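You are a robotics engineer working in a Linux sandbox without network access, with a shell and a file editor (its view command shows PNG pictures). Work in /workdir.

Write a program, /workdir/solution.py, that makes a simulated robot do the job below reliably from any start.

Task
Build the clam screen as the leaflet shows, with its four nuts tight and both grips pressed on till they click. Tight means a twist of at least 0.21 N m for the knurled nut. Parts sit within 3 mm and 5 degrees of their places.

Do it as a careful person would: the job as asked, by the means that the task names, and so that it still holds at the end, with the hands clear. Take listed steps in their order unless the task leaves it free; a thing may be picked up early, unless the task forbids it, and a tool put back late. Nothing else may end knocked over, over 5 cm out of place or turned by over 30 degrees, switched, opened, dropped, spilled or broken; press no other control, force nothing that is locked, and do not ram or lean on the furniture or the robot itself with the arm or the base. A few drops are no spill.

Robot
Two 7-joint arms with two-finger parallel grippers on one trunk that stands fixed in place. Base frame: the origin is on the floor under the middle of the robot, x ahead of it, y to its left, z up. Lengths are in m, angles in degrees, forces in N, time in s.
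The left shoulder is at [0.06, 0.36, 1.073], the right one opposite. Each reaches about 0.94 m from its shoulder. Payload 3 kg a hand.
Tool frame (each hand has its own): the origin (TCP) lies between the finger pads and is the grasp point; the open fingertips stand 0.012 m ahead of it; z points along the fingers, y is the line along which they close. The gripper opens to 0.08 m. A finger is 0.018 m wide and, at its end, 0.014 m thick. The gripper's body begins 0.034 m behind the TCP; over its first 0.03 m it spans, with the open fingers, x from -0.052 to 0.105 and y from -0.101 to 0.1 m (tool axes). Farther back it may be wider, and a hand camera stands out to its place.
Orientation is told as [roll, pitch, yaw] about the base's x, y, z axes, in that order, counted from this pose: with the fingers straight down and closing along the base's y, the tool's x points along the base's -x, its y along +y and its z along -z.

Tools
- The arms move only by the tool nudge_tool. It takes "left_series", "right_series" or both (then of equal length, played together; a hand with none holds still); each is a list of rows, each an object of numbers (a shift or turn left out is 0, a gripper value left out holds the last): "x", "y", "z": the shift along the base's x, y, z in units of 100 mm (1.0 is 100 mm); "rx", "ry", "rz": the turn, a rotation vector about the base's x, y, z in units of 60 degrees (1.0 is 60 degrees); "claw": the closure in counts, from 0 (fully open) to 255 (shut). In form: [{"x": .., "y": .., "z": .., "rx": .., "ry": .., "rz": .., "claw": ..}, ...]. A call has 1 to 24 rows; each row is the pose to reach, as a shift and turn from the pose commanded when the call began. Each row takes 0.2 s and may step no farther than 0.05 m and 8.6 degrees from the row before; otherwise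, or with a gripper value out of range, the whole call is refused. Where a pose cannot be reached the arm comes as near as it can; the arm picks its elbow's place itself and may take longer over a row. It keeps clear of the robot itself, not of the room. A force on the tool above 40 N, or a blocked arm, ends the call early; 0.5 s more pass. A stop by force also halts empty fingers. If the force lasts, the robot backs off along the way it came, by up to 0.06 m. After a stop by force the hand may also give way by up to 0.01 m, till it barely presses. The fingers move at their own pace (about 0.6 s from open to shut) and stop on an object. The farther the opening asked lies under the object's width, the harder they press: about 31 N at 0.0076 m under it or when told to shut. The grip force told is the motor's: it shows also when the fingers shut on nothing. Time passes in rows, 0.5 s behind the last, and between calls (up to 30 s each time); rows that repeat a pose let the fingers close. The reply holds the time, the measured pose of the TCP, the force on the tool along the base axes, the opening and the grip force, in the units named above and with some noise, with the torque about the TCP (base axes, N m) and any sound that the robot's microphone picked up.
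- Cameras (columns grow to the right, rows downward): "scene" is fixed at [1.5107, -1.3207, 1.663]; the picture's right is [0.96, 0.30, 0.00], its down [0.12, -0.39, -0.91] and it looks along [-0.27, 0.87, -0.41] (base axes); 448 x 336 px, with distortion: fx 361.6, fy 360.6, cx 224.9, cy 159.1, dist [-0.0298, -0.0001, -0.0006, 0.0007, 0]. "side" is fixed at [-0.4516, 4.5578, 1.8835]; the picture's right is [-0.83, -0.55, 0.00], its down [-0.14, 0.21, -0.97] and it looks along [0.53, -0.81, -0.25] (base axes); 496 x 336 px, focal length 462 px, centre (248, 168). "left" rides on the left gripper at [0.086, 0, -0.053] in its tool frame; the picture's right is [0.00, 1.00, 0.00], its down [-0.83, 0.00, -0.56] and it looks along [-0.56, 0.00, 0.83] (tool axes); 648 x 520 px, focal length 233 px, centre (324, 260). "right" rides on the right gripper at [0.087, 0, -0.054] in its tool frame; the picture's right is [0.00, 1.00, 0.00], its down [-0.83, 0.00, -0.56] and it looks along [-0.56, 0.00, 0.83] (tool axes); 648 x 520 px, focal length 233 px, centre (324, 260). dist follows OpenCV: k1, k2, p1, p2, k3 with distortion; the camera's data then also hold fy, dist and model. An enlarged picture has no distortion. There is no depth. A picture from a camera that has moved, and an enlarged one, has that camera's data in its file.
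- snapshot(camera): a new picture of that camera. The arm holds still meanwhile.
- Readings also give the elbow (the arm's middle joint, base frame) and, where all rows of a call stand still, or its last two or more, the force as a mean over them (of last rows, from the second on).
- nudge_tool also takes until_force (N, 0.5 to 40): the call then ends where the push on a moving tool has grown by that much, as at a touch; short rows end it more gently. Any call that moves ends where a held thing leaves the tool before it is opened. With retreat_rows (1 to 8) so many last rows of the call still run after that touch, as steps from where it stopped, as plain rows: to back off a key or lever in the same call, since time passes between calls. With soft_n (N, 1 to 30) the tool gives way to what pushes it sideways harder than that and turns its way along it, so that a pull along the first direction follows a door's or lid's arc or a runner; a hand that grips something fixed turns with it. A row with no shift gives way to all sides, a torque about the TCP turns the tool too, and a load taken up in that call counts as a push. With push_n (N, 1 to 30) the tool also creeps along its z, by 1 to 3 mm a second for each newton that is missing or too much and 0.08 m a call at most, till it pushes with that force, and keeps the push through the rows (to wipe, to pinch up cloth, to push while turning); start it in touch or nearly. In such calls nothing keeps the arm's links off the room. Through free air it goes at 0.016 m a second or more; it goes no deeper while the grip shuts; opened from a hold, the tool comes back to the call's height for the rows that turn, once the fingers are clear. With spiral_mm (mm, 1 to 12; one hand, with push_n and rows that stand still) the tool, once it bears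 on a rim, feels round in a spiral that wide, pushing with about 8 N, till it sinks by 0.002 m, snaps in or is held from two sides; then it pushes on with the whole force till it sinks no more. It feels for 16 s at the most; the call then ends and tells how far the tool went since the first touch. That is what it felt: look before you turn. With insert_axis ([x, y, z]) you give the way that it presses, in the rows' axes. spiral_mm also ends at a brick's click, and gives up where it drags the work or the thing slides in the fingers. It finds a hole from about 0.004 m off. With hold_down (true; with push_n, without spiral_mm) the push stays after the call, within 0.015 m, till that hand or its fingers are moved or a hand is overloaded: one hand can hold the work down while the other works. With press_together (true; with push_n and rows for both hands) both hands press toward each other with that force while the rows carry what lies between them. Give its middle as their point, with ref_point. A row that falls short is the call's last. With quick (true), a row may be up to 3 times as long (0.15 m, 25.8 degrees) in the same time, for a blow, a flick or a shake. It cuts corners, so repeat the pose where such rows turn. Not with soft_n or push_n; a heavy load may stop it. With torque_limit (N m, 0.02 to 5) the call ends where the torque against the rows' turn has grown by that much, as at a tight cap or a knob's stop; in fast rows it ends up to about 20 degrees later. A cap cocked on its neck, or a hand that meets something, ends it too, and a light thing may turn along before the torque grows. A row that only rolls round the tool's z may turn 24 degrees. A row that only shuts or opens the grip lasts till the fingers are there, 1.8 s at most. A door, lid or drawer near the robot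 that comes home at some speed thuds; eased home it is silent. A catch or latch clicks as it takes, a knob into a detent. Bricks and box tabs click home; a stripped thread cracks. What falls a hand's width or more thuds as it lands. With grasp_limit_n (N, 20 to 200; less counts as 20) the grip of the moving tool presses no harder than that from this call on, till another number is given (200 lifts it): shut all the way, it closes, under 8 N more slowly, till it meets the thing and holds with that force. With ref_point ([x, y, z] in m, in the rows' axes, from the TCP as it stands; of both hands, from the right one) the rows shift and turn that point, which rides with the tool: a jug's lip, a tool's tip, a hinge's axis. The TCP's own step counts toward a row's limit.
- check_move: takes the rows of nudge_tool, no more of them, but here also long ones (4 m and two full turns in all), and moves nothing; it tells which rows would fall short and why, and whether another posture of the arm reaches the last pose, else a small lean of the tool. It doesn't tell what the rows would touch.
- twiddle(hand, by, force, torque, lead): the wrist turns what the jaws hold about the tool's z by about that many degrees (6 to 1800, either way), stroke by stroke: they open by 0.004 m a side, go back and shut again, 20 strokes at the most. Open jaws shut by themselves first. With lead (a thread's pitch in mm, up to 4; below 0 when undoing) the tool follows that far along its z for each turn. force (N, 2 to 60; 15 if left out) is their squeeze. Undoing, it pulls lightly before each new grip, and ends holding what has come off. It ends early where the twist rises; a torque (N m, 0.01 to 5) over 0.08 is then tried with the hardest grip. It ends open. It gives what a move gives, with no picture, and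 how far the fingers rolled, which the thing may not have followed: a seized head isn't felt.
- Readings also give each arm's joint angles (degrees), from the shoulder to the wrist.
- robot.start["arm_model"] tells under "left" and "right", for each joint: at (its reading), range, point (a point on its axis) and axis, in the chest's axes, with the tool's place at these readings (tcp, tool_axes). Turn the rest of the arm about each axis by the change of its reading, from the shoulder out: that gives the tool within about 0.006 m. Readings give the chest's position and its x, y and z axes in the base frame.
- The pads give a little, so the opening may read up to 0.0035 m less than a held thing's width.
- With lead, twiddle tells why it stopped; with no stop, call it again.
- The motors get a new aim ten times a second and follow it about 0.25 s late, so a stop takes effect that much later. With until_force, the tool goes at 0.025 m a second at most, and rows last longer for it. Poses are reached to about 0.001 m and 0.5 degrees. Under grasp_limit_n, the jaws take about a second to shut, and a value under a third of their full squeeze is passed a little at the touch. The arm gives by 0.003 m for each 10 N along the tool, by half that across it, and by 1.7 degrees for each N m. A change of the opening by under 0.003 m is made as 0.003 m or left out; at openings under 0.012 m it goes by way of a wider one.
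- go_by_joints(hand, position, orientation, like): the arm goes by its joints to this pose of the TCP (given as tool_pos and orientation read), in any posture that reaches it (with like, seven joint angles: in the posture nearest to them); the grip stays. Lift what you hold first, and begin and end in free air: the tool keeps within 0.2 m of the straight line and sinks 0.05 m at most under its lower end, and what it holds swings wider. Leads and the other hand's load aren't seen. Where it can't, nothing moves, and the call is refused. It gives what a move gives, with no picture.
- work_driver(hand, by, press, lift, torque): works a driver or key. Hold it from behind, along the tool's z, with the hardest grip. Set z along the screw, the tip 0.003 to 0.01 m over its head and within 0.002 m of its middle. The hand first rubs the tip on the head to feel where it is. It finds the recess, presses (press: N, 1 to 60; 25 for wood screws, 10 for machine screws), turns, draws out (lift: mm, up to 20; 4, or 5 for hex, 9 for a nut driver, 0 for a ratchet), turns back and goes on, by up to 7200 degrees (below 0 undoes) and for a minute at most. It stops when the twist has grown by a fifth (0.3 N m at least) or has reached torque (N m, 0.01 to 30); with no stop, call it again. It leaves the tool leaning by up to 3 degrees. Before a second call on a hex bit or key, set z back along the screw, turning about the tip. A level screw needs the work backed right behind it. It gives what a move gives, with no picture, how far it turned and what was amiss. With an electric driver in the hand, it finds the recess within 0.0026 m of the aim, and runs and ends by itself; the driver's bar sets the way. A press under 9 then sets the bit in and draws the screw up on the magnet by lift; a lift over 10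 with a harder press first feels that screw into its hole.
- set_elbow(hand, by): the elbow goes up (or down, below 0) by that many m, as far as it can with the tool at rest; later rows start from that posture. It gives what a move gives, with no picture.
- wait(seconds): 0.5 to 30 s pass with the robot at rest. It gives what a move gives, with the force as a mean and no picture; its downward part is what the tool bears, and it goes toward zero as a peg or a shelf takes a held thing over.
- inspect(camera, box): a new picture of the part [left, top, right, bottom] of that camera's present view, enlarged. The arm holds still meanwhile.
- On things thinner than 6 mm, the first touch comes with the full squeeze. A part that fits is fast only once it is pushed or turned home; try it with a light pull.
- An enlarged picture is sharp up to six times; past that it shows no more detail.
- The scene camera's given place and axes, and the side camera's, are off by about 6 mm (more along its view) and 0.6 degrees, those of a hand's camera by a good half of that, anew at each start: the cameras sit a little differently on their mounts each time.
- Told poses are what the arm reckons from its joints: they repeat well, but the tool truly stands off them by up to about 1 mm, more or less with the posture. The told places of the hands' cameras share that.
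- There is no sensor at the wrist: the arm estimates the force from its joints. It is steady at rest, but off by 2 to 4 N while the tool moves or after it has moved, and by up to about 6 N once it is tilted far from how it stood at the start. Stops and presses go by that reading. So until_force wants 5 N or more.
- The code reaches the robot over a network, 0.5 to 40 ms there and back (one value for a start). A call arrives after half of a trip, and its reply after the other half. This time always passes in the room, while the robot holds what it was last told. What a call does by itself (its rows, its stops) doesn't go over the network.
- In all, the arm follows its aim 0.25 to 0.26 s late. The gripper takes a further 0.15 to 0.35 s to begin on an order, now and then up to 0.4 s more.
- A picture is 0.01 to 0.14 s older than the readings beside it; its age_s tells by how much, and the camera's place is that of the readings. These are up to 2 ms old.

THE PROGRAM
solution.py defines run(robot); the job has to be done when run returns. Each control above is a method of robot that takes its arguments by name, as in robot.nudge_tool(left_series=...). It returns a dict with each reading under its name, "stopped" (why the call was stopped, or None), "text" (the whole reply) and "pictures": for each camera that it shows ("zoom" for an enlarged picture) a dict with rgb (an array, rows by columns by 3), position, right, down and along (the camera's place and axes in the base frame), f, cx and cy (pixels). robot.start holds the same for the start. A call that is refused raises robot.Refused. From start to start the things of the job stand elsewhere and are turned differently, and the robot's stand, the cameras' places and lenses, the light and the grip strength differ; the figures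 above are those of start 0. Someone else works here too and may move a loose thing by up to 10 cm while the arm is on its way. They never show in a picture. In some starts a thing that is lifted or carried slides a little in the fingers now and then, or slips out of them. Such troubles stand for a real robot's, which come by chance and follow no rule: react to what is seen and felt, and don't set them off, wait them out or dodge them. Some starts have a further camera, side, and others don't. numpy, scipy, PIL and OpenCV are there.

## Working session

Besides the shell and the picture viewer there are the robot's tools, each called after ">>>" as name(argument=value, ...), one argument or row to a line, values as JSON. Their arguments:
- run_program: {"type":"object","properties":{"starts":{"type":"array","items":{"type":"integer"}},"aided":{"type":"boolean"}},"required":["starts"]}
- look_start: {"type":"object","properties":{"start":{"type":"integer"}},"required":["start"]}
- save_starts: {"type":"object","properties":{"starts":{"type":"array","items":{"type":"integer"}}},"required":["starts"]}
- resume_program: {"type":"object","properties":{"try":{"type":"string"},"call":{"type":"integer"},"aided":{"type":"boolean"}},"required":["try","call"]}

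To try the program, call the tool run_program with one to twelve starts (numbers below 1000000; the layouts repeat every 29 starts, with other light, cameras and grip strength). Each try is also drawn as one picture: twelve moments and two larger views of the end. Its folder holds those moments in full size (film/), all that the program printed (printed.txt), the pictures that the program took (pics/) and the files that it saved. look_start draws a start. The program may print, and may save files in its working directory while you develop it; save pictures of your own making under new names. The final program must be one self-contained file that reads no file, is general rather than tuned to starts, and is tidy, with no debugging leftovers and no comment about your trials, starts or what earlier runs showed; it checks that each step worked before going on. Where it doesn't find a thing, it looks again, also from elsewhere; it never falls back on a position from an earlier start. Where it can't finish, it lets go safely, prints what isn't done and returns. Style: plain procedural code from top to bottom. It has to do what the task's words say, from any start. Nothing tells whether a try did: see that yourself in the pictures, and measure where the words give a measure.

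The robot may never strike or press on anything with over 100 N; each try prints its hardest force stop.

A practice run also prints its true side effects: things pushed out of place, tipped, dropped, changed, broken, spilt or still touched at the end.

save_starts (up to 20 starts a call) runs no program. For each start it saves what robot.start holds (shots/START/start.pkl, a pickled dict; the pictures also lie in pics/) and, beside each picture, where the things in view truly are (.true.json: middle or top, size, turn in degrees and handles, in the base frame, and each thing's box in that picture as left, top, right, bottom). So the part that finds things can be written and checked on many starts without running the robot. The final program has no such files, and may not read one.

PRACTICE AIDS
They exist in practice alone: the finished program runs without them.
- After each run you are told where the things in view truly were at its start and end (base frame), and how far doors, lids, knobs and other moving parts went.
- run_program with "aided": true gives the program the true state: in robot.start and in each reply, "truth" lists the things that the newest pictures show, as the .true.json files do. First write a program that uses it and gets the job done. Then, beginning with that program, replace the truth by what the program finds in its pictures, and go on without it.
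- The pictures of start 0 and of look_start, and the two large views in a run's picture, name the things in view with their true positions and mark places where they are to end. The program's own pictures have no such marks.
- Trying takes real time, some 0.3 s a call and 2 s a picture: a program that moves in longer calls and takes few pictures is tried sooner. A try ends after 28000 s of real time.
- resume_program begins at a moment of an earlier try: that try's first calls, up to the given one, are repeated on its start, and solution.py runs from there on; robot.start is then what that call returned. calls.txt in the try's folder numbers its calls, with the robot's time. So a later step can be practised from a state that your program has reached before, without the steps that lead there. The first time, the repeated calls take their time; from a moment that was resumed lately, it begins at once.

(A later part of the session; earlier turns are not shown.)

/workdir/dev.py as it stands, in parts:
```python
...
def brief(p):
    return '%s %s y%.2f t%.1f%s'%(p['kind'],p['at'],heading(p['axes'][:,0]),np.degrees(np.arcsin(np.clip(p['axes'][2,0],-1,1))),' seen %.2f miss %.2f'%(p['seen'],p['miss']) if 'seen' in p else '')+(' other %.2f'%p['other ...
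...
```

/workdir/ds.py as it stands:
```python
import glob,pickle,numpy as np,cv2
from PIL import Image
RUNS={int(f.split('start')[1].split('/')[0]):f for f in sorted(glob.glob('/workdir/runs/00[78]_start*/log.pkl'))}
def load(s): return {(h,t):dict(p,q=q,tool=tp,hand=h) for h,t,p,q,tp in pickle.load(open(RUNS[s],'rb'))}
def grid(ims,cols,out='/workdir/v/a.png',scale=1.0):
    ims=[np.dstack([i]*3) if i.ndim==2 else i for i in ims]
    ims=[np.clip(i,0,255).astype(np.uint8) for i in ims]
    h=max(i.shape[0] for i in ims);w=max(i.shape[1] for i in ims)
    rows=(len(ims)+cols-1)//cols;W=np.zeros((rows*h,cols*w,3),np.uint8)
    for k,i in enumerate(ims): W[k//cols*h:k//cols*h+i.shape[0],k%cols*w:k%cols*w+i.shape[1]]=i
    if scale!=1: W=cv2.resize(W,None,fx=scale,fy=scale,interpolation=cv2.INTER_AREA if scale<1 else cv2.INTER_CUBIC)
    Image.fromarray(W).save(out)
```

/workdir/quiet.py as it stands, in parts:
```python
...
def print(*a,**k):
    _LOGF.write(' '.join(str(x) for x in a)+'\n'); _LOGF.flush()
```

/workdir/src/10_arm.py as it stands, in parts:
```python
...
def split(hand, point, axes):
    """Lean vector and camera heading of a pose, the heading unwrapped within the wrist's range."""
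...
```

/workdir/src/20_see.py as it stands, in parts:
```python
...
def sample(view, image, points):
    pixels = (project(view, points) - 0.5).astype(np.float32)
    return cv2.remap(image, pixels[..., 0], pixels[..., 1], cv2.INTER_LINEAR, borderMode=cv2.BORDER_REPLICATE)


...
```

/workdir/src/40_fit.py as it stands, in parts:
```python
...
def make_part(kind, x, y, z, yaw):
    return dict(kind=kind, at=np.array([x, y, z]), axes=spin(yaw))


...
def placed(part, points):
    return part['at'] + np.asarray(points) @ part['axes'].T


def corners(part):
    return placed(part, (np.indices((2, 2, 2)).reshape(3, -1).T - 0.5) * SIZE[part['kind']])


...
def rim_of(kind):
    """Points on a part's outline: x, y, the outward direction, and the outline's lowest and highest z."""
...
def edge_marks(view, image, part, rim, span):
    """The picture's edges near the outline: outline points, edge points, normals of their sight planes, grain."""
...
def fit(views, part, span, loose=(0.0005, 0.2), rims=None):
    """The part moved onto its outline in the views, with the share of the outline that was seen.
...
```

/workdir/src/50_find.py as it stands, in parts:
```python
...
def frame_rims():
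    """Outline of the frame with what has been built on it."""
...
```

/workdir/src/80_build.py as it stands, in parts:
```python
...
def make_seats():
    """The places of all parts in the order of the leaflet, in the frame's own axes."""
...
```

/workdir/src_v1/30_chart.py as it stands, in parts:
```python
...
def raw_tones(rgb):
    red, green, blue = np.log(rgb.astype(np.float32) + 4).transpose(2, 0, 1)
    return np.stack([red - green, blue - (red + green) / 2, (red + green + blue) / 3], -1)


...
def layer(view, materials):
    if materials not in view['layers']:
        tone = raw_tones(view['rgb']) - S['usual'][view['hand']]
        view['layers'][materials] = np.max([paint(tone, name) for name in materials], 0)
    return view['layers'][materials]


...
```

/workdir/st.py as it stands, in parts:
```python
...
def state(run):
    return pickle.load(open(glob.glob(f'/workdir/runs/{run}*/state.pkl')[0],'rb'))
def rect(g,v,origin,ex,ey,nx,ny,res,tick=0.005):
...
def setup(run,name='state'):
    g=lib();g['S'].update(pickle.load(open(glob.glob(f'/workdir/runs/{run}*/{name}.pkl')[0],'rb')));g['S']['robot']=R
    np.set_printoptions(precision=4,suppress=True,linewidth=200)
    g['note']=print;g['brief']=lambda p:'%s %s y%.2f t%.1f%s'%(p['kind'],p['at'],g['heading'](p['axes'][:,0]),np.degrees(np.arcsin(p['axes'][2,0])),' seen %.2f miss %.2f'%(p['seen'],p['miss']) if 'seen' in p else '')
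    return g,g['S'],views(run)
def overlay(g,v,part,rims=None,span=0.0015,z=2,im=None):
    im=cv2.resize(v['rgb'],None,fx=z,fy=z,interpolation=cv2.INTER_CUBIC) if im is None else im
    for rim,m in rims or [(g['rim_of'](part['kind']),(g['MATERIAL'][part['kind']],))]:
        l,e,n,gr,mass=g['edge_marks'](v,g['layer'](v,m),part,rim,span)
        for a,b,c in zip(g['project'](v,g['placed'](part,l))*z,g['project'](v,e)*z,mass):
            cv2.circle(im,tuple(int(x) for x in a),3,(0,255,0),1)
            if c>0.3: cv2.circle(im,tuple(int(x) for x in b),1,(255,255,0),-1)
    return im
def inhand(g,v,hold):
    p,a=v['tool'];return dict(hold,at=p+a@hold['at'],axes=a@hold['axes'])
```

```bash
cd /workdir && cat > lg.py <<'E'
import sys,re,glob
def story(f,limit=900):
    out=[];kind=''
    for l in open(f):
        m=re.match(r'\[(\d+) c(\d+) (\d+)s\] (.*)',l)
        if not m: 
            if 'Error' in l: out.append('EXC:'+l.strip()[:80])
            continue
        v,c,t,x=m.groups();w=x.split()
        if w[0]=='plan': out.append('|%s%s@%s'%(w[2][0].upper(),w[3][:2],v))
        elif w[0]=='shift': out.append('|sh@'+v)
        elif w[0]=='down': out.append(w[1])
        elif w[0]=='drag': out.append('|DRAG')
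        elif w[0]=='drawn': out.append('drawn')
        elif w[0]=='twiddle': out.append('tw')
        elif w[0]=='twists': out.append('T')
        elif w[0] in('touch','pressed','felt','spiral'): out.append(w[0][0]+w[1])
        elif w[0]=='TROUBLE': out.append('<<%s@%s c%s>>'%(' '.join(w[1:])[:44],v,c))
        elif w[0]=='!!': out.append('!'+' '.join(w[2:]).replace('stopped in row','')[:38]+'!')
        elif w[0]=='END': out.append('END %ss'%t)
    return ' '.join(out)[:limit]
if __name__=='__main__':
    lim=int(sys.argv[2]) if len(sys.argv)>2 else 900
    for f in sorted(glob.glob('/workdir/runs/%s*/log.txt'%sys.argv[1]),key=lambda f:int(f.split('start')[1].split('/')[0])):
        print(f.split('start')[1].split('/')[0],story(f,lim))
E
python3 lg.py 017 520; python3 lg.py 017_start5 2000
```

```text
0 |sh@17 |sh@19 |sh@21 |sh@23 |DRAG |Lbl@29 17.6 0.0 |Lbl@35 |Lbl@37 |Lbl@39 |Lbl@41 |Lbl@43 |Lbl@45 |Lbl@47 |Lbl@49 |Lbl@51 |Lbl@53 |Lbl@55 |Lbl@57 |Lbl@59 |Lbl@61 |Lbl@63 |Lbl@65 |Lbl@67 |Lbl@69 |Lbl@71 |Lbl@73 |Lbl@75 |Lbl@77 |Lbl@79 |Lbl@81 |Lbl@83 |Lbl@85 |Lbl@87 |Lbl@89 |Lbl@91 |Lbl@93 |Lbl@95 |Lbl@97 |Lbl@99 |Lbl@101 |Lbl@103 |Lbl@105 |Lbl@107 |Lbl@109 |Lbl@111 |Lbl@113 |Lbl@115 |Lbl@117 |Lbl@119 |Lbl@121 |Lbl@123 |Lbl@125 |Lbl@127 |Lbl@129 |Lbl@131 |Lbl@133 |Lbl@135 |Lbl@137 |Lbl@139 |Lbl@141 |Lbl@143 |Lbl@14
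1 |sh@17 |sh@19 |sh@21 <<the fingers do not hold the nut check_hold <@23 c70>> |sh@27 |sh@29 |sh@31 |DRAG |Lbl@37 |Lbl@39 0.6 |Lbl@43 |Lbl@45 |Lbl@47 |Lbl@49 |Lbl@51 10.5 0.6 |Rba@61 0.2 |Rba@65 0.5 |Rba@69 0.1 |Rba@73 0.2 |Rba@77 0.6 |Rba@81 0.6 |Rba@85 0.8 |Rba@93 0.4 |Rba@97 1.2 <<the hands cannot get at a bar fill < build@101 c380>> |Rba@105 -0.0 |Rba@109 |Rba@111 -0.1 <<the hands cannot get at a bar fill < build@115 c433>> |Rba@119 0.9 |Rba@123 0.4 <<the hands cannot get at a bar fill < build@127 c482>> |Rba@131
2 |sh@17 |sh@19 |sh@21 |sh@23 |sh@25 |DRAG |Lbl@31 2.2 |Lbl@35 0.3 |Rba@43 -0.5 |Rba@47 -0.4 |Rba@51 -0.6 |Rba@55 0.1 |Rba@59 0.2 |Rba@63 -0.5 |Rba@67 -0.4 <<the hands cannot get at a bar fill < build@75 c286>> <<a bar is not in sight fill < build@79 c296>> <<the hands cannot get at a notched strip fill@83 c305>> <<the hands cannot get at a notched strip fill@87 c314>> <<the hands cannot get at a notched strip fill@91 c323>> <<the hands cannot get at a notched strip fill@95 c333>> <<the hands cannot get at a notched 
3 |sh@17 |sh@19 |sh@21 |sh@23 |sh@25 |DRAG |Lbl@31 38.8 38.6 38.5 <<a notched strip does not go into its seat pu@39 c143>> |Lbl@43 38.0 38.0 -0.6 |Lbl@51 |Lbl@53 |Lbl@55 |Lbl@57 |Lbl@59 |Lbl@61 |Lbl@63 |Lbl@65 |Lbl@67 |Lbl@69 |Lbl@71 |Lbl@73 |Lbl@75 |Lbl@77 |Lbl@79 |Lbl@81 |Lbl@83 |Lbl@85 |Lbl@87 |Lbl@89 |Lbl@91 |Lbl@93 |Lbl@95 |Lbl@97 |Lbl@99 |Lbl@101 |Lbl@103 |Lbl@105 |Lbl@107 |Lbl@109 |Lbl@111 |Lbl@113 |Lbl@115 |Lbl@117 |Lbl@119 |Lbl@121 |Lbl@123 |Lbl@125 |Lbl@127 |Lbl@129 |Lbl@131 |Lbl@133 |Lbl@135 |Lbl@137 |Lbl@
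4 |sh@17 |sh@19 |sh@21 |sh@23 |sh@25 <<the hands cannot get at the frame bring_fram@27 c100>> <<the hands cannot get at the frame bring_fram@31 c112>> <<the hands cannot get at the frame bring_fram@35 c122>> <<the hands cannot get at the frame bring_fram@39 c131>> <<the hands cannot get at the frame bring_fram@43 c140>> <<the hands cannot get at the frame bring_fram@47 c149>> <<the hands cannot get at the frame bring_fram@51 c158>> <<the hands cannot get at the frame bring_fram@55 c167>> END 396s
5 |sh@18 |sh@20 |sh@22 |sh@24 |sh@26 |DRAG |Lbl@32 0.4 |Lbl@36 0.1 |Rbl@44 |Rbl@46 1.3 |Rbl@54 0.9 |Rbl@62 1.3 |Rbl@66 3.8 1.3 |Rba@76 0.5 |Rba@80 1.0 |Rba@84 0.7 |Rba@88 0.3 |Rba@92 0.7 |Rba@96 1.0 |Rba@100 0.5 |Lre@108 0.5 |Lre@112 0.3 |Lnu@120 6.0 tw tw tw T |Rnu@124 13.0 11.4 12.7 <<a nut does not go into its seat put_in < fil@132 c522>> |Rnu@136 <<the frame is not where it was seen sight_fra@140 c553>> |Rnu@144 13.8 5.8 tw tw tw T tw T tw T tw T <<a nut does not get tight screw_down < put_in@150 c665>> tw T tw T
6 |sh@17 |sh@19 ! 6 (left hand): the held thing left th! <<stopped in row 6 (left hand): the held thing@21 c59>> |sh@25 |sh@27 |sh@29 |DRAG |Lbl@35 2.5 |Lbl@39 1.4 |Lbl@47 1.4 |Lbl@55 0.9 |Lbl@63 1.7 |Lbl@67 4.3 0.7 |Lbl@77 1.5 |Rba@85 0.5 |Rba@89 0.7 |Rba@93 0.3 |Rba@97 3.3 1.1 |Rba@103 0.3 |Rba@107 0.1 |Rba@111 0.6 <<a bar is not in sight fill < build@119 c442>> |Rba@123 |Lba@125 12.7 12.7 12.6 <<a bar does not go into its seat put_in < fil@133 c486>> |Lbl@137 |Lbl@139 |Lbl@141 |Lbl@143 ! 4 (left hand): the held th
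8 |sh@17 |sh@19 |sh@21 |sh@23 |sh@25 |DRAG |Lbl@31 0.3 |Lbl@35 0.2 <<the hands cannot get at a notched strip fill@43 c157>> |Rbl@47 ! 6 (right hand): the held thing left t! <<stopped in row 6 (right hand): the held thin@49 c175>> |Lbl@53 1.7 |Rbl@57 1.8 |Rba@65 drawn 0.9 |Rba@69 0.4 |Rba@73 1.0 |Rba@77 0.6 |Rba@81 0.3 |Rba@85 1.0 |Rba@89 0.6 |Rba@97 12.1 11.9 12.3 <<a bar does not go into its seat put_in < fil@105 c399>> <<the hands cannot get at a notched strip fill@109 c415>> <<the hands cannot get at a notched str
9 |sh@17 |sh@19 |sh@21 |sh@23 |sh@25 |DRAG |Lbl@31 -0.1 |Lbl@35 38.3 36.5 1.0 |Rbl@47 2.1 |Lbl@55 1.9 |Rba@63 1.1 |Rba@67 1.0 |Rba@71 0.7 |Rba@75 0.5 |Rba@79 0.9 |Rba@83 0.5 |Rba@87 0.6 |Lba@95 11.1 11.2 10.7 <<a bar does not go into its seat put_in < fil@103 c386>> <<a bar is not in sight fill < build@107 c402>> <<the hands cannot get at a notched strip fill@111 c411>> <<the hands cannot get at a notched strip fill@115 c421>> |Rbl@119 <<the frame is not where it was seen sight_fra@123 c443>> <<the hands cannot get a
10 |sh@17 |sh@19 |sh@21 |sh@23 |DRAG |Lbl@29 1.2 <<the hands cannot get at a notched strip fill@33 c121>> <<the hands cannot get at a notched strip fill@37 c133>> |Lbl@41 |Lbl@43 1.7 |Rbl@51 |Rbl@53 3.2 1.7 <<the hands cannot get at a notched strip fill@63 c211>> |Rbl@67 2.5 1.1 |Lbl@73 |Lbl@75 1.2 |Lbl@83 |Rbl@85 4.2 1.5 |Rbl@95 |Rbl@97 1.6 <<the hands cannot get at a notched strip fill@105 c349>> |Rbl@109 1.5 <<the hands cannot get at a notched strip fill@113 c375>> <<the hands cannot get at a notched strip fill@117
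11 |sh@17 |sh@19 |sh@21 |sh@23 |DRAG |Lbl@29 0.5 |Lbl@33 1.9 |Rbl@41 0.3 |Rbl@45 0.1 |Rbl@53 -0.4 |Rbl@57 0.2 |Rbl@65 0.2 |Rbl@69 -0.3 |Rbl@77 0.6 <<the hands cannot get at a notched strip fill@81 c300>> |Rbl@85 0.0 |Rbl@93 0.1 |Rbl@97 0.5 |Rbl@105 0.2 |Rbl@109 0.6 |Rbl@117 0.1 |Rbl@121 0.4 |Rbl@129 0.5 |Rbl@137 0.7 |Rbl@141 0.6 |Rbl@149 0.3 |Rbl@153 0.7 |Rbl@161 37.0 0.6 |Rbl@171 0.8 |Rbl@179 -0.1 |Rbl@183 0.9 |Rbl@191 17.5 <<the frame is not where it was seen sight_fra@197 c719>> |Rbl@201 |Rbl@203 |Rbl@205 |Rbl@207 
12 |sh@17 |sh@19 |sh@21 |sh@23 |sh@25 |DRAG |Lbl@31 0.3 |Lbl@35 3.4 2.0 |Rbl@45 2.1 <<the hands cannot get at a notched strip fill@49 c188>> |Rbl@53 2.3 |Rbl@57 -0.2 |Rbl@65 3.2 1.4 <<the hands cannot get at a notched strip fill@71 c269>> <<the hands cannot get at a notched strip fill@75 c281>> <<the hands cannot get at a notched strip fill@79 c291>> |Rbl@83 18.5 <<the frame is not where it was seen sight_fra@89 c321>> <<the hands cannot get at a notched strip fill@93 c337>> <<the hands cannot get at a notched strip f
5 |sh@18 |sh@20 |sh@22 |sh@24 |sh@26 |DRAG |Lbl@32 0.4 |Lbl@36 0.1 |Rbl@44 |Rbl@46 1.3 |Rbl@54 0.9 |Rbl@62 1.3 |Rbl@66 3.8 1.3 |Rba@76 0.5 |Rba@80 1.0 |Rba@84 0.7 |Rba@88 0.3 |Rba@92 0.7 |Rba@96 1.0 |Rba@100 0.5 |Lre@108 0.5 |Lre@112 0.3 |Lnu@120 6.0 tw tw tw T |Rnu@124 13.0 11.4 12.7 <<a nut does not go into its seat put_in < fil@132 c522>> |Rnu@136 <<the frame is not where it was seen sight_fra@140 c553>> |Rnu@144 13.8 5.8 tw tw tw T tw T tw T tw T <<a nut does not get tight screw_down < put_in@150 c665>> tw T tw T tw tw tw T |Rnu@156 <<the frame is not where it was seen sight_fra@160 c765>> |Rnu@164 <<the frame is not where it was seen sight_fra@168 c795>> |Rnu@172 6.6 tw tw tw T tw tw T tw T <<a nut does not get tight screw_down < put_in@176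 c894>> tw T |Lnu@182 6.0 tw tw tw T |Rgr@186 <<the frame is not where it was seen sight_fra@190 c988>> |Lgr@194 7.7 t0.2 !heard: snap! p-1.2 |Rgr@200 7.8 t-0.0 !heard: snap! p-1.2 END 2852s
```

```bash
cd /workdir && grep " take " runs/017_start0/log.txt | sed -n 5,9p | cut -c1-220; echo; grep " take " runs/017_start3/log.txt | sed -n 8,10p | cut -c1-220; echo; grep -E " take | gripped|TROUB" runs/017_start1/log.txt | sed -n 5,16p | cut -c1-220; echo; grep -E "twists" runs/017_start5/log.txt | cut -c1-200; grep -h " cal " runs/017_*/log.txt | cut -c1-170
```

```text
[31 c108 206s] take left blue [0.7879 0.2679 0.7412] y-0.83 t0.1 seen 0.97 miss 0.53 -> blue [0.7874 0.2681 0.7398] y-0.83 t-0.4 seen 0.76 miss 1.31 E-0,-0,0 y-0 t0 hold [-0.05   0.     0.006] 0.036 2.201
[37 c133 244s] take left blue [0.7864 0.1602 0.7401] y-0.85 t0.0 seen 0.83 miss 1.08 -> blue [0.7859 0.1594 0.7469] y-0.57 t-3.1 seen 0.79 miss 1.40 E0,1,-7 y-0 t0 hold [-0.0505  0.     -0.0014] 0.036 2.66
[39 c138 252s] take left blue [0.7859 0.1594 0.7469] y-0.57 t-3.1 seen 0.79 miss 1.40 -> blue [0.7862 0.1592 0.744 ] y-1.10 t2.1 seen 0.69 miss 1.62 E-0,1,-4 y0 t0 hold [-0.05   0.     0.006] 0.036 2.259
[41 c143 260s] take left blue [0.7862 0.1592 0.744 ] y-1.10 t2.1 seen 0.69 miss 1.62 -> blue [0.7858 0.1593 0.7467] y-0.48 t-3.1 seen 0.82 miss 1.29 E0,1,-7 y-1 t0 hold [-0.0505  0.     -0.0014] 0.036 2.66
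[43 c148 268s] take left blue [0.7858 0.1593 0.7467] y-0.48 t-3.1 seen 0.82 miss 1.29 -> blue [0.7862 0.1595 0.7446] y-1.10 t2.0 seen 0.69 miss 1.64 E-0,0,-5 y0 t0 hold [-0.05   0.     0.006] 0.036 2.259

[53 c195 348s] take left blue [0.8014 0.0935 0.7397] y1.82 t-0.4 seen 0.82 miss 1.09 -> blue [0.7992 0.0938 0.7474] y2.11 t-3.0 seen 0.77 miss 1.33 E-0,1,-7 y-0 t0 hold [-0.0498  0.     -0.0093] 0.036 3.295
[55 c200 356s] take left blue [0.7992 0.0938 0.7474] y2.11 t-3.0 seen 0.77 miss 1.33 -> blue [0.7998 0.0937 0.7393] y1.64 t-0.6 seen 0.73 miss 1.55 E-1,1,1 y0 t0 hold [-0.05   0.     0.006] 0.029 3.057
[57 c205 364s] take left blue [0.7998 0.0937 0.7393] y1.64 t-0.6 seen 0.73 miss 1.55 -> blue [0.7992 0.0935 0.747 ] y2.12 t-3.0 seen 0.79 miss 1.24 E-0,1,-7 y-0 t0 hold [-0.0498  0.     -0.0093] 0.036 3.256

[23 c67 127s] take left nut [ 0.6047 -0.045   0.7305] y-0.00 t-0.0 seen 0.77 miss 1.49 -> nut [ 0.6045 -0.0449  0.729 ] y-0.00 t-0.0 seen 0.96 miss 1.20 X hold [0.     0.     0.0055] 0.042 2.036
[23 c70 132s] gripped l [ 0.6047 -0.0454  0.7345] off [ 0.2 -0.5 -0. ] F [0.7, 0.1, -0.1] T [-0.2, -0.04, 0.14] w 0 28  
[23 c70 132s] TROUBLE the fingers do not hold the nut check_hold < take < shift_part < bring_frame < build
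[29 c86 167s] take left nut [ 0.6661 -0.0284  0.7307] y-0.00 t0.0 seen 0.79 miss 1.55 -> nut [ 0.6666 -0.0284  0.729 ] y-0.00 t-0.0 seen 0.98 miss 1.15 E29,-25,0 t0 hold [0.     0.     0.0055] 0.042 2.16
[29 c89 173s] gripped l [ 0.6665 -0.0285  0.734 ] off [-0.1 -0.1 -0.5] F [-0.1, -0.8, 0.9] T [0.12, -0.1, 0.27] w 0.0269 36.4  
[31 c99 195s] take right nut [ 0.6955 -0.0523  0.7308] y-0.00 t0.0 seen 0.79 miss 1.66 -> nut [ 0.6968 -0.0525  0.729 ] y-0.00 t-0.0 seen 0.90 miss 1.20 E-1,-1,-0 t0 hold [0.     0.     0.0055] 0.042 2.118
[31 c102 201s] gripped r [ 0.6968 -0.0531  0.7349] off [-0.  -0.6  0.4] F [-0.2, 0.4, -1.0] T [-0.22, -0.19, -0.03] w 0.0272 36  
[33 c112 221s] take right grip [ 0.6868 -0.1812  0.7321] y87.26 t0.1 seen 0.62 miss 1.72 other 2.02 -> grip [ 0.6867 -0.181   0.732 ] y88.38 t-0.1 seen 0.97 miss 0.46 other 1.27 E-1,-1,0 y-1 t88 hold [0.    0.    0.004] 
[33 c115 227s] gripped r [ 0.6867 -0.181   0.7356] off [ 0.   0.  -0.4] F [-0.2, 3.4, -0.2] T [-0.46, -0.01, -0.03] w 0.0602 36  stops so far: 1, the hardest at 40 N
[39 c140 277s] take left blue [0.8069 0.1744 0.7398] y-0.82 t-0.1 seen 0.81 miss 1.38 -> blue [0.8074 0.1734 0.7473] y-1.32 t3.0 seen 0.69 miss 1.68 E-1,1,-7 y0 t0 hold [-0.0825  0.      0.006 ] 0.036 3.109
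[41 c144 280s] take left blue [0.8074 0.1734 0.7473] y-1.32 t3.0 seen 0.69 miss 1.68 -> blue [0.8061 0.174  0.7441] y-1.15 t1.8 seen 0.72 miss 1.58 E-0,-0,-4 y0 t0 hold [-0.066  0.     0.006] 0.036 2.611
[41 c147 286s] gripped l [0.7399 0.1758 0.7475] off [-0.   0.4 -0.6] F [-1.2, 0.2, 0.3] T [-0.11, -0.47, 0.02] w 0.0218 35.9  stops so far: 1, the hardest at 40 N

[124 c489 1038s] twists -112 0.0269 26.8 [ 0.06  0.04 -0.11  0.03  0.05  0.09  0.33  0.18  0.23  0.21  0.12 -0.01 -0.03  0.19  0.01  0.41  0.22 -0.05]
[150 c614 1399s] twists 28 0.0269 27.2 [-0.01  0.24  0.08 -0.18  0.01 -0.22 -0.23 -0.1   0.    0.    0.    0.04 -0.28 -0.18 -0.02 -0.1   0.04 -0.16]
[150 c622 1421s] twists -69 0.0277 26.6 [-0.38  0.09 -0.01 -0.26  0.17]
[150 c643 1499s] twists 19 0.0269 27.1 [-0.01 -0.11  0.06 -0.12 -0.02 -0.42  0.08  0.07 -0.1  -0.28 -0.07 -0.4   0.15 -0.06 -0.26 -0.18 -0.24 -0.27]
[150 c664 1536s] twists -104 0.0273 25.6 [ 0.08  0.01 -0.08 -0.47  0.07 -0.15  0.08 -0.16 -0.21 -0.32 -0.26  0.06  0.   -0.29  0.02 -0.03 -0.21  0.03]
[156 c705 1641s] twists 102 0.0269 27.0 [-0.11 -0.11 -0.12 -0.07 -0.05  0.06  0.09  0.12  0.03 -0.18 -0.15 -0.05  0.03  0.04 -0.22 -0.17 -0.15 -0.1 ]
[156 c726 1677s] twists -47 0.0269 27.2 [-0.03 -0.05 -0.07 -0.16 -0.25 -0.02 -0.08  0.14  0.07 -0.18 -0.1   0.25  0.21  0.01 -0.22 -0.29 -0.1   0.05]
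[156 c749 1854s] twists 12 0.0269 27.3 [ 0.19 -0.02  0.    0.05 -0.07  0.03  0.29  0.1  -0.23  0.07 -0.18 -0.38 -0.1  -0.16  0.08  0.04 -0.13 -0.12]
[176 c850 2182s] twists -32 0.0269 27.5 [ 0.01 -0.35  0.08  0.1   0.18  0.01 -0.11 -0.13 -0.04 -0.27  0.    0.02  0.06 -0.23 -0.15 -0.42  0.05  0.11]
[176 c872 2338s] twists 110 0.0269 26.6 [-0.21 -0.07 -0.02  0.15 -0.26 -0.1   0.06  0.07  0.08  0.01 -0.04  0.   -0.03  0.15  0.06 -0.15 -0.06 -0.22]
[176 c893 2372s] twists -13 0.0269 26.7 [-0.14 -0.1  -0.04  0.   -0.1  -0.35  0.13  0.08 -0.06 -0.02 -0.32 -0.24  0.05 -0.08  0.03 -0.11 -0.17  0.  ]
[182 c932 2475s] twists -93 0.0273 26.4 [-0.12 -0.02 -0.35  0.06  0.2  -0.09 -0.04 -0.08 -0.35  0.17  0.09  0.12 -0.01  0.01 -0.28  0.37  0.26  0.16]
[186 c972 2680s] twists 9 0.0269 27.0 [ 0.16  0.03  0.3   0.14  0.48  0.44  0.08 -0.01 -0.08  0.02  0.24  0.23  0.06 -0.09  0.13 -0.1   0.06  0.12]
[10 c22 36s] cal right [6, 6, 6, 5] 12 [ 1.3 -0.3 -1.3] [-0.3   0.22  0.02] dz -0.3 res 0.16 0.40 sd [0.4 0.3 0.4 2.  1.2 1.4 0.4]
[17 c38 61s] cal left [7, 5, 3, 7] 15 [ 6.2  0.3 -6. ] [-0.01  0.42  0.13] dz -0.0 res 0.08 0.21 sd [0.4 0.3 0.4 2.1 1.  1.4 0.3]
[10 c22 37s] cal right [6, 6, 5, 5] 19 [-0.7 -0.5  2.6] [ 0.11 -0.07 -0.11] dz -0.4 res 0.16 0.46 sd [0.3 0.3 0.4 2.  1.1 1.1 0.3]
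[17 c38 63s] cal left [6, 7, 7, 5] 20 [-0.4  1.1 -6.5] [-0.01 -0.13  0.02] dz 0.9 res 0.30 1.01 sd [0.3 0.4 0.5 1.9 1.7 1.6 0.4]
[10 c22 36s] cal right [6, 5, 5, 6] 12 [-1.9  2.2 -5.3] [ 0.29  0.05 -0.  ] dz -0.2 res 0.21 15.57 sd [0.7 0.4 0.7 4.1 1.5 1.5 0.4]
[17 c38 61s] cal left [7, 7, 7, 4] 13 [-0.1 -1.   0.2] [ 0.31  0.   -0.09] dz -0.5 res 0.23 0.74 sd [0.4 0.8 0.4 2.3 4.  2.2 0.3]
[10 c22 36s] cal right [6, 5, 5, 2] 13 [-4.1  1.4  3.6] [ 0.49 -0.11 -0.07] dz 0.1 res 0.11 0.27 sd [0.5 0.5 0.5 2.7 2.3 1.7 0.2]
[17 c38 60s] cal left [6, 5, 7, 0] 14 [ 3.4 -0.1 -7.9] [ 0.04 -0.07  0.43] dz 0.3 res 0.17 0.48 sd [0.5 0.4 0.5 2.8 1.8 1.8 0.4]
[10 c22 36s] cal right [5, 5, 4, 6] 9 [-0.4 -1.3  1.3] [ 0.06 -0.12 -0.05] dz -0.8 res 0.18 0.39 sd [0.4 0.3 0.7 2.7 1.2 1.3 0.4]
[17 c38 61s] cal left [6, 4, 5, 7] 10 [-4.2  0.1  0.2] [ 0.03  0.38 -0.25] dz -0.4 res 0.05 0.22 sd [0.5 0.3 0.4 3.4 1.  1.5 0.3]
[10 c22 36s] cal right [6, 6, 5, 5] 17 [-1.4 -0.9  5.7] [0.06 0.22 0.14] dz -0.5 res 0.24 0.39 sd [0.4 0.3 0.4 2.3 1.1 1.2 0.3]
[17 c38 62s] cal left [7, 6, 6, 7] 20 [1.2 0.3 0.9] [-0.21 -0.13  0.05] dz -0.2 res 0.22 0.68 sd [0.3 0.3 0.3 1.6 1.1 0.9 0.2]
[10 c22 36s] cal right [5, 6, 5, 5] 12 [-0.7  2.1  1.1] [0.01 0.19 0.34] dz 0.0 res 0.26 0.97 sd [0.4 0.3 0.5 2.5 1.2 1.2 0.5]
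[17 c37 60s] cal left [5, 7, 3, 7] 12 [-5.2  0.5  3.5] [ 0.48 -0.15  0.07] dz 0.5 res 0.17 0.48 sd [0.5 0.4 0.5 3.4 2.1 1.5 0.4]
[10 c22 36s] cal right [6, 5, 5, 5] 11 [-1.6  1.8 -0.5] [-0.18  0.11 -0.17] dz -0.2 res 0.15 0.44 sd [0.7 0.4 0.7 4.  1.8 2.1 0.4]
[17 c38 60s] cal left [7, 6, 7, 3] 15 [ 2.6  2.9 -3.9] [-0.19 -0.57  0.48] dz 0.1 res 0.20 0.41 sd [0.4 0.4 0.4 2.  1.9 1.6 0.3]
[10 c22 37s] cal right [6, 6, 5, 5] 17 [-2.5 -0.2 -2.1] [-0.22 -0.03  0.34] dz -0.0 res 0.12 0.26 sd [0.4 0.2 0.4 2.1 0.7 1.3 0.3]
[18 c39 63s] cal left [7, 7, 5, 8] 14 [ 0.7 -1.2  0.7] [0.1  0.02 0.04] dz 0.3 res 0.16 0.61 sd [0.4 0.4 0.4 2.5 1.5 1.5 0.3]
[10 c22 37s] cal right [6, 6, 6, 3] 12 [-0.9 -3.5  4. ] [ 0.4  -0.14  0.43] dz -0.3 res 0.14 0.40 sd [0.6 0.4 0.6 3.8 2.2 1.3 0.5]
[17 c38 62s] cal left [5, 6, 7, 1] 18 [ 0.5  0.3 -0.9] [ 0.28 -0.08 -0.15] dz -0.4 res 0.20 0.46 sd [0.3 0.3 0.3 1.6 1.4 1.2 0.3]
[10 c22 36s] cal right [6, 6, 6, 6] 16 [ 2.1  0.7 -4.6] [ 0.03 -0.41  0.04] dz 0.2 res 0.15 0.29 sd [0.3 0.3 0.5 1.9 1.4 1.2 0.4]
[17 c38 60s] cal left [7, 7, 7, 7] 19 [ 2.2 -0.6 -2.7] [-0.24 -0.13 -0.36] dz 0.2 res 0.15 0.33 sd [0.4 0.3 0.3 2.1 1.4 1.2 0.3]
[10 c22 36s] cal right [6, 5, 6, 5] 16 [ 2.  -0.1  1. ] [0.05 0.1  0.04] dz -0.4 res 0.13 0.38 sd [0.4 0.3 0.5 2.6 1.5 1.5 0.3]
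[17 c38 61s] cal left [6, 7, 5, 7] 16 [-2.5 -3.5  1. ] [ 0.18 -0.11 -0.14] dz 0.4 res 0.18 0.42 sd [0.4 0.6 0.3 2.5 2.9 1.8 0.3]
```

```bash
cd /workdir && grep -E "twiddle" runs/017_start5/log.txt | sed -n '1,3p;6,9p' | sed 's/.*\] w /w /' | cut -c1-330; grep -n "stop" runs/017_start1/calls.txt | head -3; sed -n 111,117p runs/017_start1/calls.txt | cut -c1-200; grep -m1 "stops so far" runs/017_start10/log.txt | cut -c1-200
cat > t16.py <<'E'
from st import *
g,S,V=setup('017_start0');globals().update({k:x for k,x in g.items() if k not in('S',)})
A=[V[35],V[36]];P=make_part('blue',0.786,0.160,0.740,-0.85)
f=fit(A,P,0.007,(0.02,5));print(brief(f))
grid([overlay(g,v,f,z=2)[:800,300:1000] for v in A],2,scale=0.85)
E
python3 t16.py
```

```text
w 0.0429 0.1  fingers rolled: 1050.0 | strokes: 7
w 0.0417 0  fingers rolled: 910.0 | strokes: 6
w 0.0421 0 the twist at the wrist rose to the torque asked for fingers rolled: 395.0 | strokes: 8
w 0.0417 0 the twist at the wrist rose to the torque asked for fingers rolled: 199.0 | strokes: 4
w 0.0429 0 the twist at the wrist rose to the torque asked for fingers rolled: 12.0 | strokes: 2
w 0.0417 0 the twist at the wrist rose to the torque asked for fingers rolled: 480.0 | strokes: 7
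w 0.0421 0.1 the twist at the wrist rose to the torque asked for fingers rolled: 29.0 | strokes: 2
111 221.2 s nudge_tool
112 221.2 s snapshot
113 222.8 s nudge_tool
114 225.0 s nudge_tool
115 226.7 s nudge_tool
116 228.4 s nudge_tool
117 232.6 s nudge_tool
[139 c457 836s] gripped l [0.5606 0.0445 0.7622] off [ 0.4  0.5 -0.3] F [0.0, -1.0, 1.8] T [0.22, 0.25, 0.18] w 0.0216 29.9  stops so far: 1, the hardest at 40 N
blue [0.7859 0.1594 0.7469] y-0.57 t-3.1 seen 0.79 miss 1.40
```

View /workdir/v/a.png

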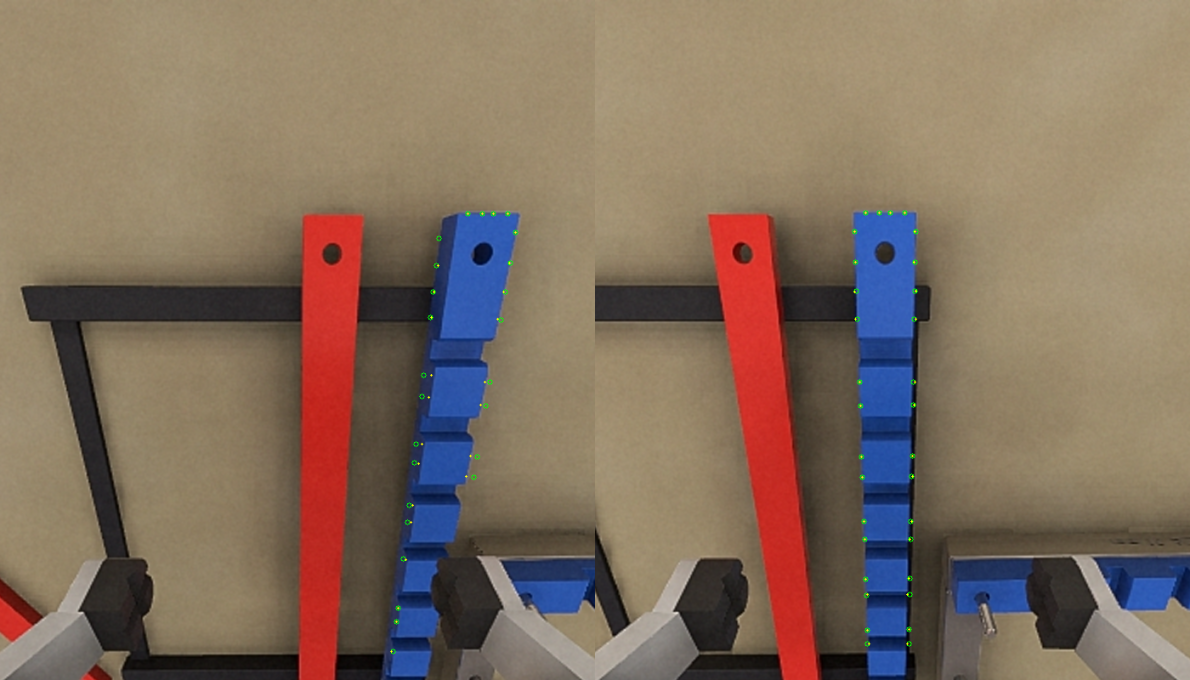

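```bash
cd /workdir && cat > t16.py <<'E'
from st import *
g,S,V=setup('017_start0');globals().update({k:x for k,x in g.items() if k not in('S',)})
A=[V[35],V[36]];P=make_part('blue',0.786,0.160,0.740,-0.85)
for sp in (0.007,0.004,0.002): print(brief(fit(A,P,sp,(0.02,5))))
for v in A:
    l,e,n,gr,mass=edge_marks(v,layer(v,('blue',)),P,rim_of('blue'),0.003)
    gap=((e-placed(P,l))*n).sum(1)*1000
    for sel,name in ((l[:,1]>0.01,'L'),(l[:,1]<-0.01,'R'),(abs(l[:,1])<0.01,'E')):
        o=np.argsort(l[sel,0]);print(name,' '.join('%d:%.1f'%(a*1000,b) for a,b in zip(l[sel,0][o],gap[sel][o])))
grid([overlay(g,v,P,z=2,span=0.003)[600:1000,400:900] for v in A]+[cv2.resize(layer(A[0],('blue',)),None,fx=2,fy=2)[200:600,400:900]*255],3,scale=0.8)
E
python3 t16.py
```

```text
blue [0.7859 0.1594 0.7469] y-0.57 t-3.1 seen 0.79 miss 1.40
blue [0.7859 0.1594 0.7469] y-0.57 t-3.1 seen 0.79 miss 1.40
blue [0.7859 0.1594 0.7469] y-0.57 t-3.1 seen 0.79 miss 1.40
L -87:-3.7 -77:-1.6 -54:-4.2 -44:-2.2 -21:-4.0 -11:-2.4 11:-4.1 21:-3.4 44:-4.1 54:-4.0 77:-4.3 87:-3.8 112:-0.5 122:-0.4 132:-0.7 142:-4.4
R 21:-0.6 44:-0.7 54:-0.7 77:-0.6 87:-0.6 112:-0.6 122:-0.6 132:-0.5 142:-0.4
E 148:-0.1 148:-0.1 148:-0.1 148:-0.1
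L -54:-0.1 -44:-0.2 -21:-0.2 -11:-0.2 11:-0.2 21:-0.1 44:0.1 54:-0.2 77:-0.1 87:-0.1 112:0.6 122:0.6 132:0.0 142:-0.2
R -54:1.3 -44:1.1 -21:1.0 -11:1.5 11:1.1 21:1.0 44:0.9 54:1.0 77:0.9 87:0.9 112:0.8 122:0.6 132:-0.4 142:-0.4
E 148:0.0 148:-0.0 148:0.0 148:0.0
```

View /workdir/v/a.png

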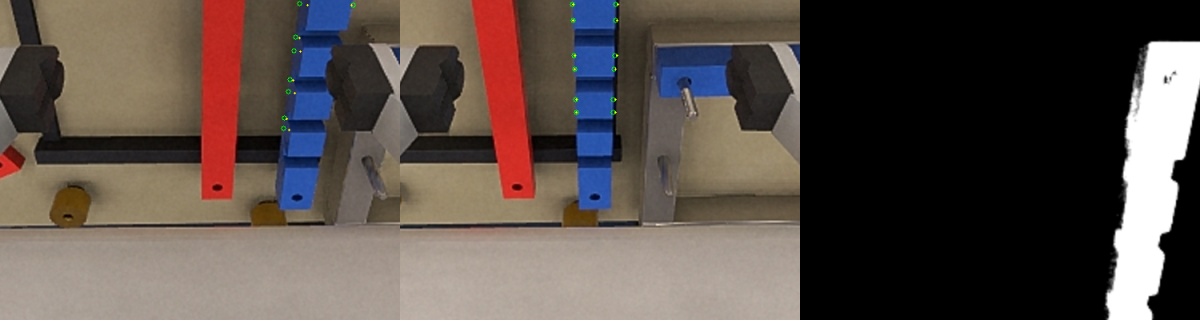

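```bash
cd /workdir && cat > t17.py <<'E'
from st import *
import re
ims=[]
for s in (0,1,3,5,9,10,12):
    g,S,V=setup('017_start%d/'%s) if 0 else setup('017_start%d'%s if s!=1 else '017_start[1]')
    break
E
sed -i "s#glob.glob(f'/workdir/runs/{run}\*/#glob.glob(f'/workdir/runs/{run}{\"\" if \"start\" in run else \"*\"}/#g" st.py
cat > t17.py <<'E'
from st import *
import re
for s in (0,1,3,5,9,10,12):
    g,S,V=setup('017_start%d'%s);globals().update({k:x for k,x in g.items() if k not in('S',)})
    L=[l for l in open(f'runs/017_start{s}/log.txt') if ' take left blue' in l][1]
    i=int(L[1:].split()[0]);v=V[i-2]
    at=np.array(re.findall(r'\[([^\]]*)\]',L)[1].split(),float)
    t=min([t for t in v['truth'] if t['name']=='notched strip'],key=lambda t:np.linalg.norm(t['centre']-at))
    P=make_part('blue',*t['centre'],t['yaw']);sg=np.sign(((v['eye']-P['at'])@P['axes'])[1]);ex=np.sign(((v['eye']-P['at'])@P['axes'])[0])
    T=raw_tones(v['rgb'])-S['usual']['left']
    f=lambda y,z:sample(v,T,placed(P,[[(ex*u,sg*y,z) for u in (0.045,0.05,0.055,0.08,0.085)]]))[0].mean(0).round(2)
    print(s,'top',f(0,.008),'side hi',f(.011,.004),'lo',f(.011,-.005),'out',f(.016,-.008),'far out',f(-.016,.008), v['rgb'][260,324])
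E
python3 t17.py
```

```text
0 top [-0.73  1.27 -0.54] side hi [-0.36  1.   -0.96] lo [-0.24  0.8  -0.97] out [ 0.01 -0.01 -0.9 ] far out [ 0.    0.   -0.26] [93 81 62]
1 top [-0.58  1.14 -0.4 ] side hi [-0.37  1.   -0.93] lo [-0.25  0.84 -0.97] out [ 0.01  0.   -0.88] far out [ 0.    0.01 -0.6 ] [79 74 68]
3 top [-0.58  1.14 -0.37] side hi [-0.34  0.92 -0.9 ] lo [-0.16  0.67 -0.93] out [ 0.02  0.02 -0.77] far out [ 0.01  0.   -0.56] [82 78 70]
5 top [-0.68  1.21 -0.34] side hi [-0.29  0.87 -0.83] lo [-0.15  0.62 -1.24] out [ 0.02  0.04 -0.91] far out [ 0.01 -0.01 -0.11] [215  44  39]
9 top [-0.71  1.26 -0.51] side hi [-0.54  1.18 -0.93] lo [-0.31  0.95 -1.05] out [ 0.02 -0.02 -0.95] far out [-0.    0.01 -0.21] [115  99  75]
10 top [-0.58  1.13 -0.43] side hi [-0.33  0.98 -1.04] lo [-0.18  0.79 -1.03] out [ 0.03  0.01 -0.9 ] far out [-0.01  0.01 -0.29] [80 71 59]
12 top [-0.75  1.26 -0.42] side hi [-0.24  0.84 -0.9 ] lo [-0.04  0.22 -0.88] out [ 0.03 -0.01 -0.72] far out [ 0.01 -0.01 -0.13] [115  95  75]
```

```bash
cd /workdir && awk '/plan .* blue/{n++} n>=1&&n<=2' runs/017_start3/log.txt | grep -E "plan|held|frame |entry|down|carried" | sed 's/ T \[.*//' | cut -c1-150 | head -42
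```

```text
[31 c114 218s] plan 2.871 left blue [0.7966 0.2015 0.7418] y1.79 t-0.1 seen 0.91 miss 0.80 blue [ 0.7545 -0.0903  0.7487] y-89.81 t-0.0 [  0. -15.   0
[34 c124 236s] carried E-0,4,-1 y-0 t1 w 0.0216 35.5
[34 c124 236s] held blue [ 0.7094 -0.0897  0.7995] y-89.65 t0.6 seen 1.00 miss 0.02 shift [ 0.04 -0.06  0.14] [-0.01 -0.38 -0.05]
[35 c126 237s] carried E-0,4,-0 y-0 t0 w 0.0216 36.1
[35 c126 237s] held blue [ 0.754  -0.0899  0.7993] y-89.93 t0.6 seen 1.00 miss 0.02 shift [ 0.02 -0.2   0.06] [ 0.02 -0.    0.08]
[35 c126 237s] frame frame [ 0.6717 -0.0905  0.73  ] y90.17 t0.0 seen 1.00 miss 0.21 E-1,0,0 y-0 t0 [0.11 0.15 1.8 ]
[35 c127 238s] entry l [ 0.7568 -0.0404  0.7996] off [-0.  -0.1  0.1] F [-0.7, -0.4, -0.2]
[35 c128 240s] down 38.8 [ 0.  -0.4  0.5] True
[36 c131 243s] carried E-0,3,0 y-0 t0 w 0.0216 35.6
[36 c131 243s] held blue [ 0.711  -0.0903  0.7985] y-89.92 t-0.1 seen 1.00 miss 0.02 shift [0.01 0.02 0.05] [-0.    0.06 -0.01]
[37 c133 244s] carried E-1,4,-0 y-0 t0 w 0.0216 36.2
[37 c133 244s] held blue [ 0.7566 -0.0896  0.799 ] y-89.85 t-0.1 seen 1.00 miss 0.02 shift [0.02 0.07 0.06] [-0.01  0.   -0.04]
[37 c133 244s] frame frame [ 0.6715 -0.0902  0.73  ] y90.14 t0.0 seen 1.00 miss 0.19 E-1,0,0 y-0 t0 [0.11 0.15 1.87]
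[37 c134 246s] entry l [ 0.7561 -0.0394  0.7992] off [-0.5  0.7 -0.3] F [-0.2, -0.9, -1.0]
[37 c135 248s] down 38.6 [-0.2  1.2  0.3] True
[38 c138 250s] carried E-1,4,0 y-0 t0 w 0.0216 35.5
[38 c138 250s] held blue [ 0.7115 -0.0896  0.7988] y-89.75 t0.1 seen 1.00 miss 0.02 shift [ 0.01 -0.02  0.05] [0.   0.05 0.02]
[39 c140 251s] carried E-0,4,-0 y-0 t0 w 0.0216 35.9
[39 c140 251s] held blue [ 0.7561 -0.0901  0.7992] y-89.70 t0.1 seen 1.00 miss 0.02 shift [0.02 0.03 0.06] [-0.01  0.01 -0.02]
[39 c140 251s] frame frame [ 0.6714 -0.0904  0.73  ] y90.19 t0.0 seen 1.00 miss 0.24 E-0,0,0 y-0 t0 [0.11 0.15 1.87]
[39 c141 252s] entry l [ 0.7558 -0.0396  0.7993] off [-0.6  0.6 -0.3] F [-0.9, 0.1, -0.8]
[39 c142 255s] down 38.5 [-0.6  0.1 -0.6] True
[43 c159 288s] stock frame [ 0.6684 -0.0907  0.7302] y90.05 t-0.2 seen 0.71 miss 1.43 bl bl re re ba ba ba ba ba ba ba nu nu nu nu gr gr  ['E-1,1,-1 y
[43 c159 288s] plan 2.917 left blue [0.7972 0.2021 0.7409] y2.09 t0.2 seen 0.87 miss 0.99 blue [ 0.7534 -0.0906  0.7482] y-89.95 t-0.2 [ 0. -8.  0.]
[46 c170 316s] carried E1,1,1 y1 t1 w 0.022 36.2
[46 c170 316s] held blue [ 0.7089 -0.0926  0.799 ] y-89.41 t0.1 seen 1.00 miss 0.01 shift [-1.47  0.41  0.3 ] [-0.05 -0.21 -0.37]
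[47 c172 317s] carried E-1,3,1 y-0 t0 w 0.022 35.5
[47 c172 317s] held blue [ 0.7533 -0.0926  0.7984] y-89.58 t0.1 seen 1.00 miss 0.01 shift [ 0.01 -0.21  0.09] [ 0.01 -0.07  0.06]
[47 c172 317s] frame frame [ 0.6716 -0.09    0.73  ] y90.37 t0.0 seen 1.00 miss 0.21 E-1,0,0 y-0 t0 [0.06 0.13 1.23]
[47 c173 318s] entry l [ 0.7561 -0.0227  0.7984] off [-0.2 -0.7 -0.3] F [-0.9, -0.1, -1.2]
[47 c174 321s] down 38.0 [0.2 0.  1.1] True
[48 c177 323s] carried E-1,2,1 y-0 t0 w 0.022 35.4
[48 c177 323s] held blue [ 0.7117 -0.0877  0.7988] y-89.54 t-0.1 seen 1.00 miss 0.02 shift [ 1.57  0.17 -0.17] [-0.    0.2  -0.04]
[49 c179 324s] carried E-0,1,0 y-0 t0 w 0.022 35.9
[49 c179 324s] held blue [ 0.7571 -0.0895  0.7985] y-89.67 t-0.1 seen 1.00 miss 0.02 shift [-1.63 -0.32  0.32] [ 0.02 -0.03  0.12]
[49 c179 324s] frame frame [ 0.6715 -0.0899  0.73  ] y90.31 t0.0 seen 1.00 miss 0.30 E-0,-0,0 y-0 t0 [0.07 0.13 1.28]
[49 c180 326s] entry l [ 0.7568 -0.0219  0.7985] off [ 0.5 -0.  -0.1] F [0.3, 0.8, -0.2]
[49 c181 328s] down 38.0 [-0.1  1.5  0.1] True
[50 c184 331s] carried E0,3,1 y-0 t0 w 0.022 36.0
[50 c184 331s] held blue [ 0.7116 -0.0878  0.7985] y-89.67 t-0.2 seen 1.00 miss 0.02 shift [ 1.69  0.06 -0.18] [0.   0.13 0.01]
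[51 c186 332s] carried E0,1,1 y-0 t0 w 0.022 35.9
[51 c186 332s] held blue [ 0.7566 -0.0878  0.7994] y-89.85 t0.0 seen 0.83 miss 0.73 shift [-0.18 -0.27  0.11] [ 0.01 -0.03  0.1 ]
```

```bash
cd /workdir && cat > t18.py <<'E'
from st import *
g,S,V=setup('017_start3');globals().update({k:x for k,x in g.items() if k not in('S',)})
ims=[]
for i in (33,34):
    v=V[i];S['seats']=make_seats();F=V[i+1]['frame'] if i==34 else V[35]['frame']
    im=overlay(g,v,inhand(g,v,v['held']),z=2,span=0.003);v['hidden']=[corners(inhand(g,v,v['held']))]
    ims.append(overlay(g,v,F,frame_rims(),z=2,im=im,span=0.003)[:880,150:1150])
grid(ims,2,scale=0.75)
E
python3 t18.py
```

```text
(no output)
```

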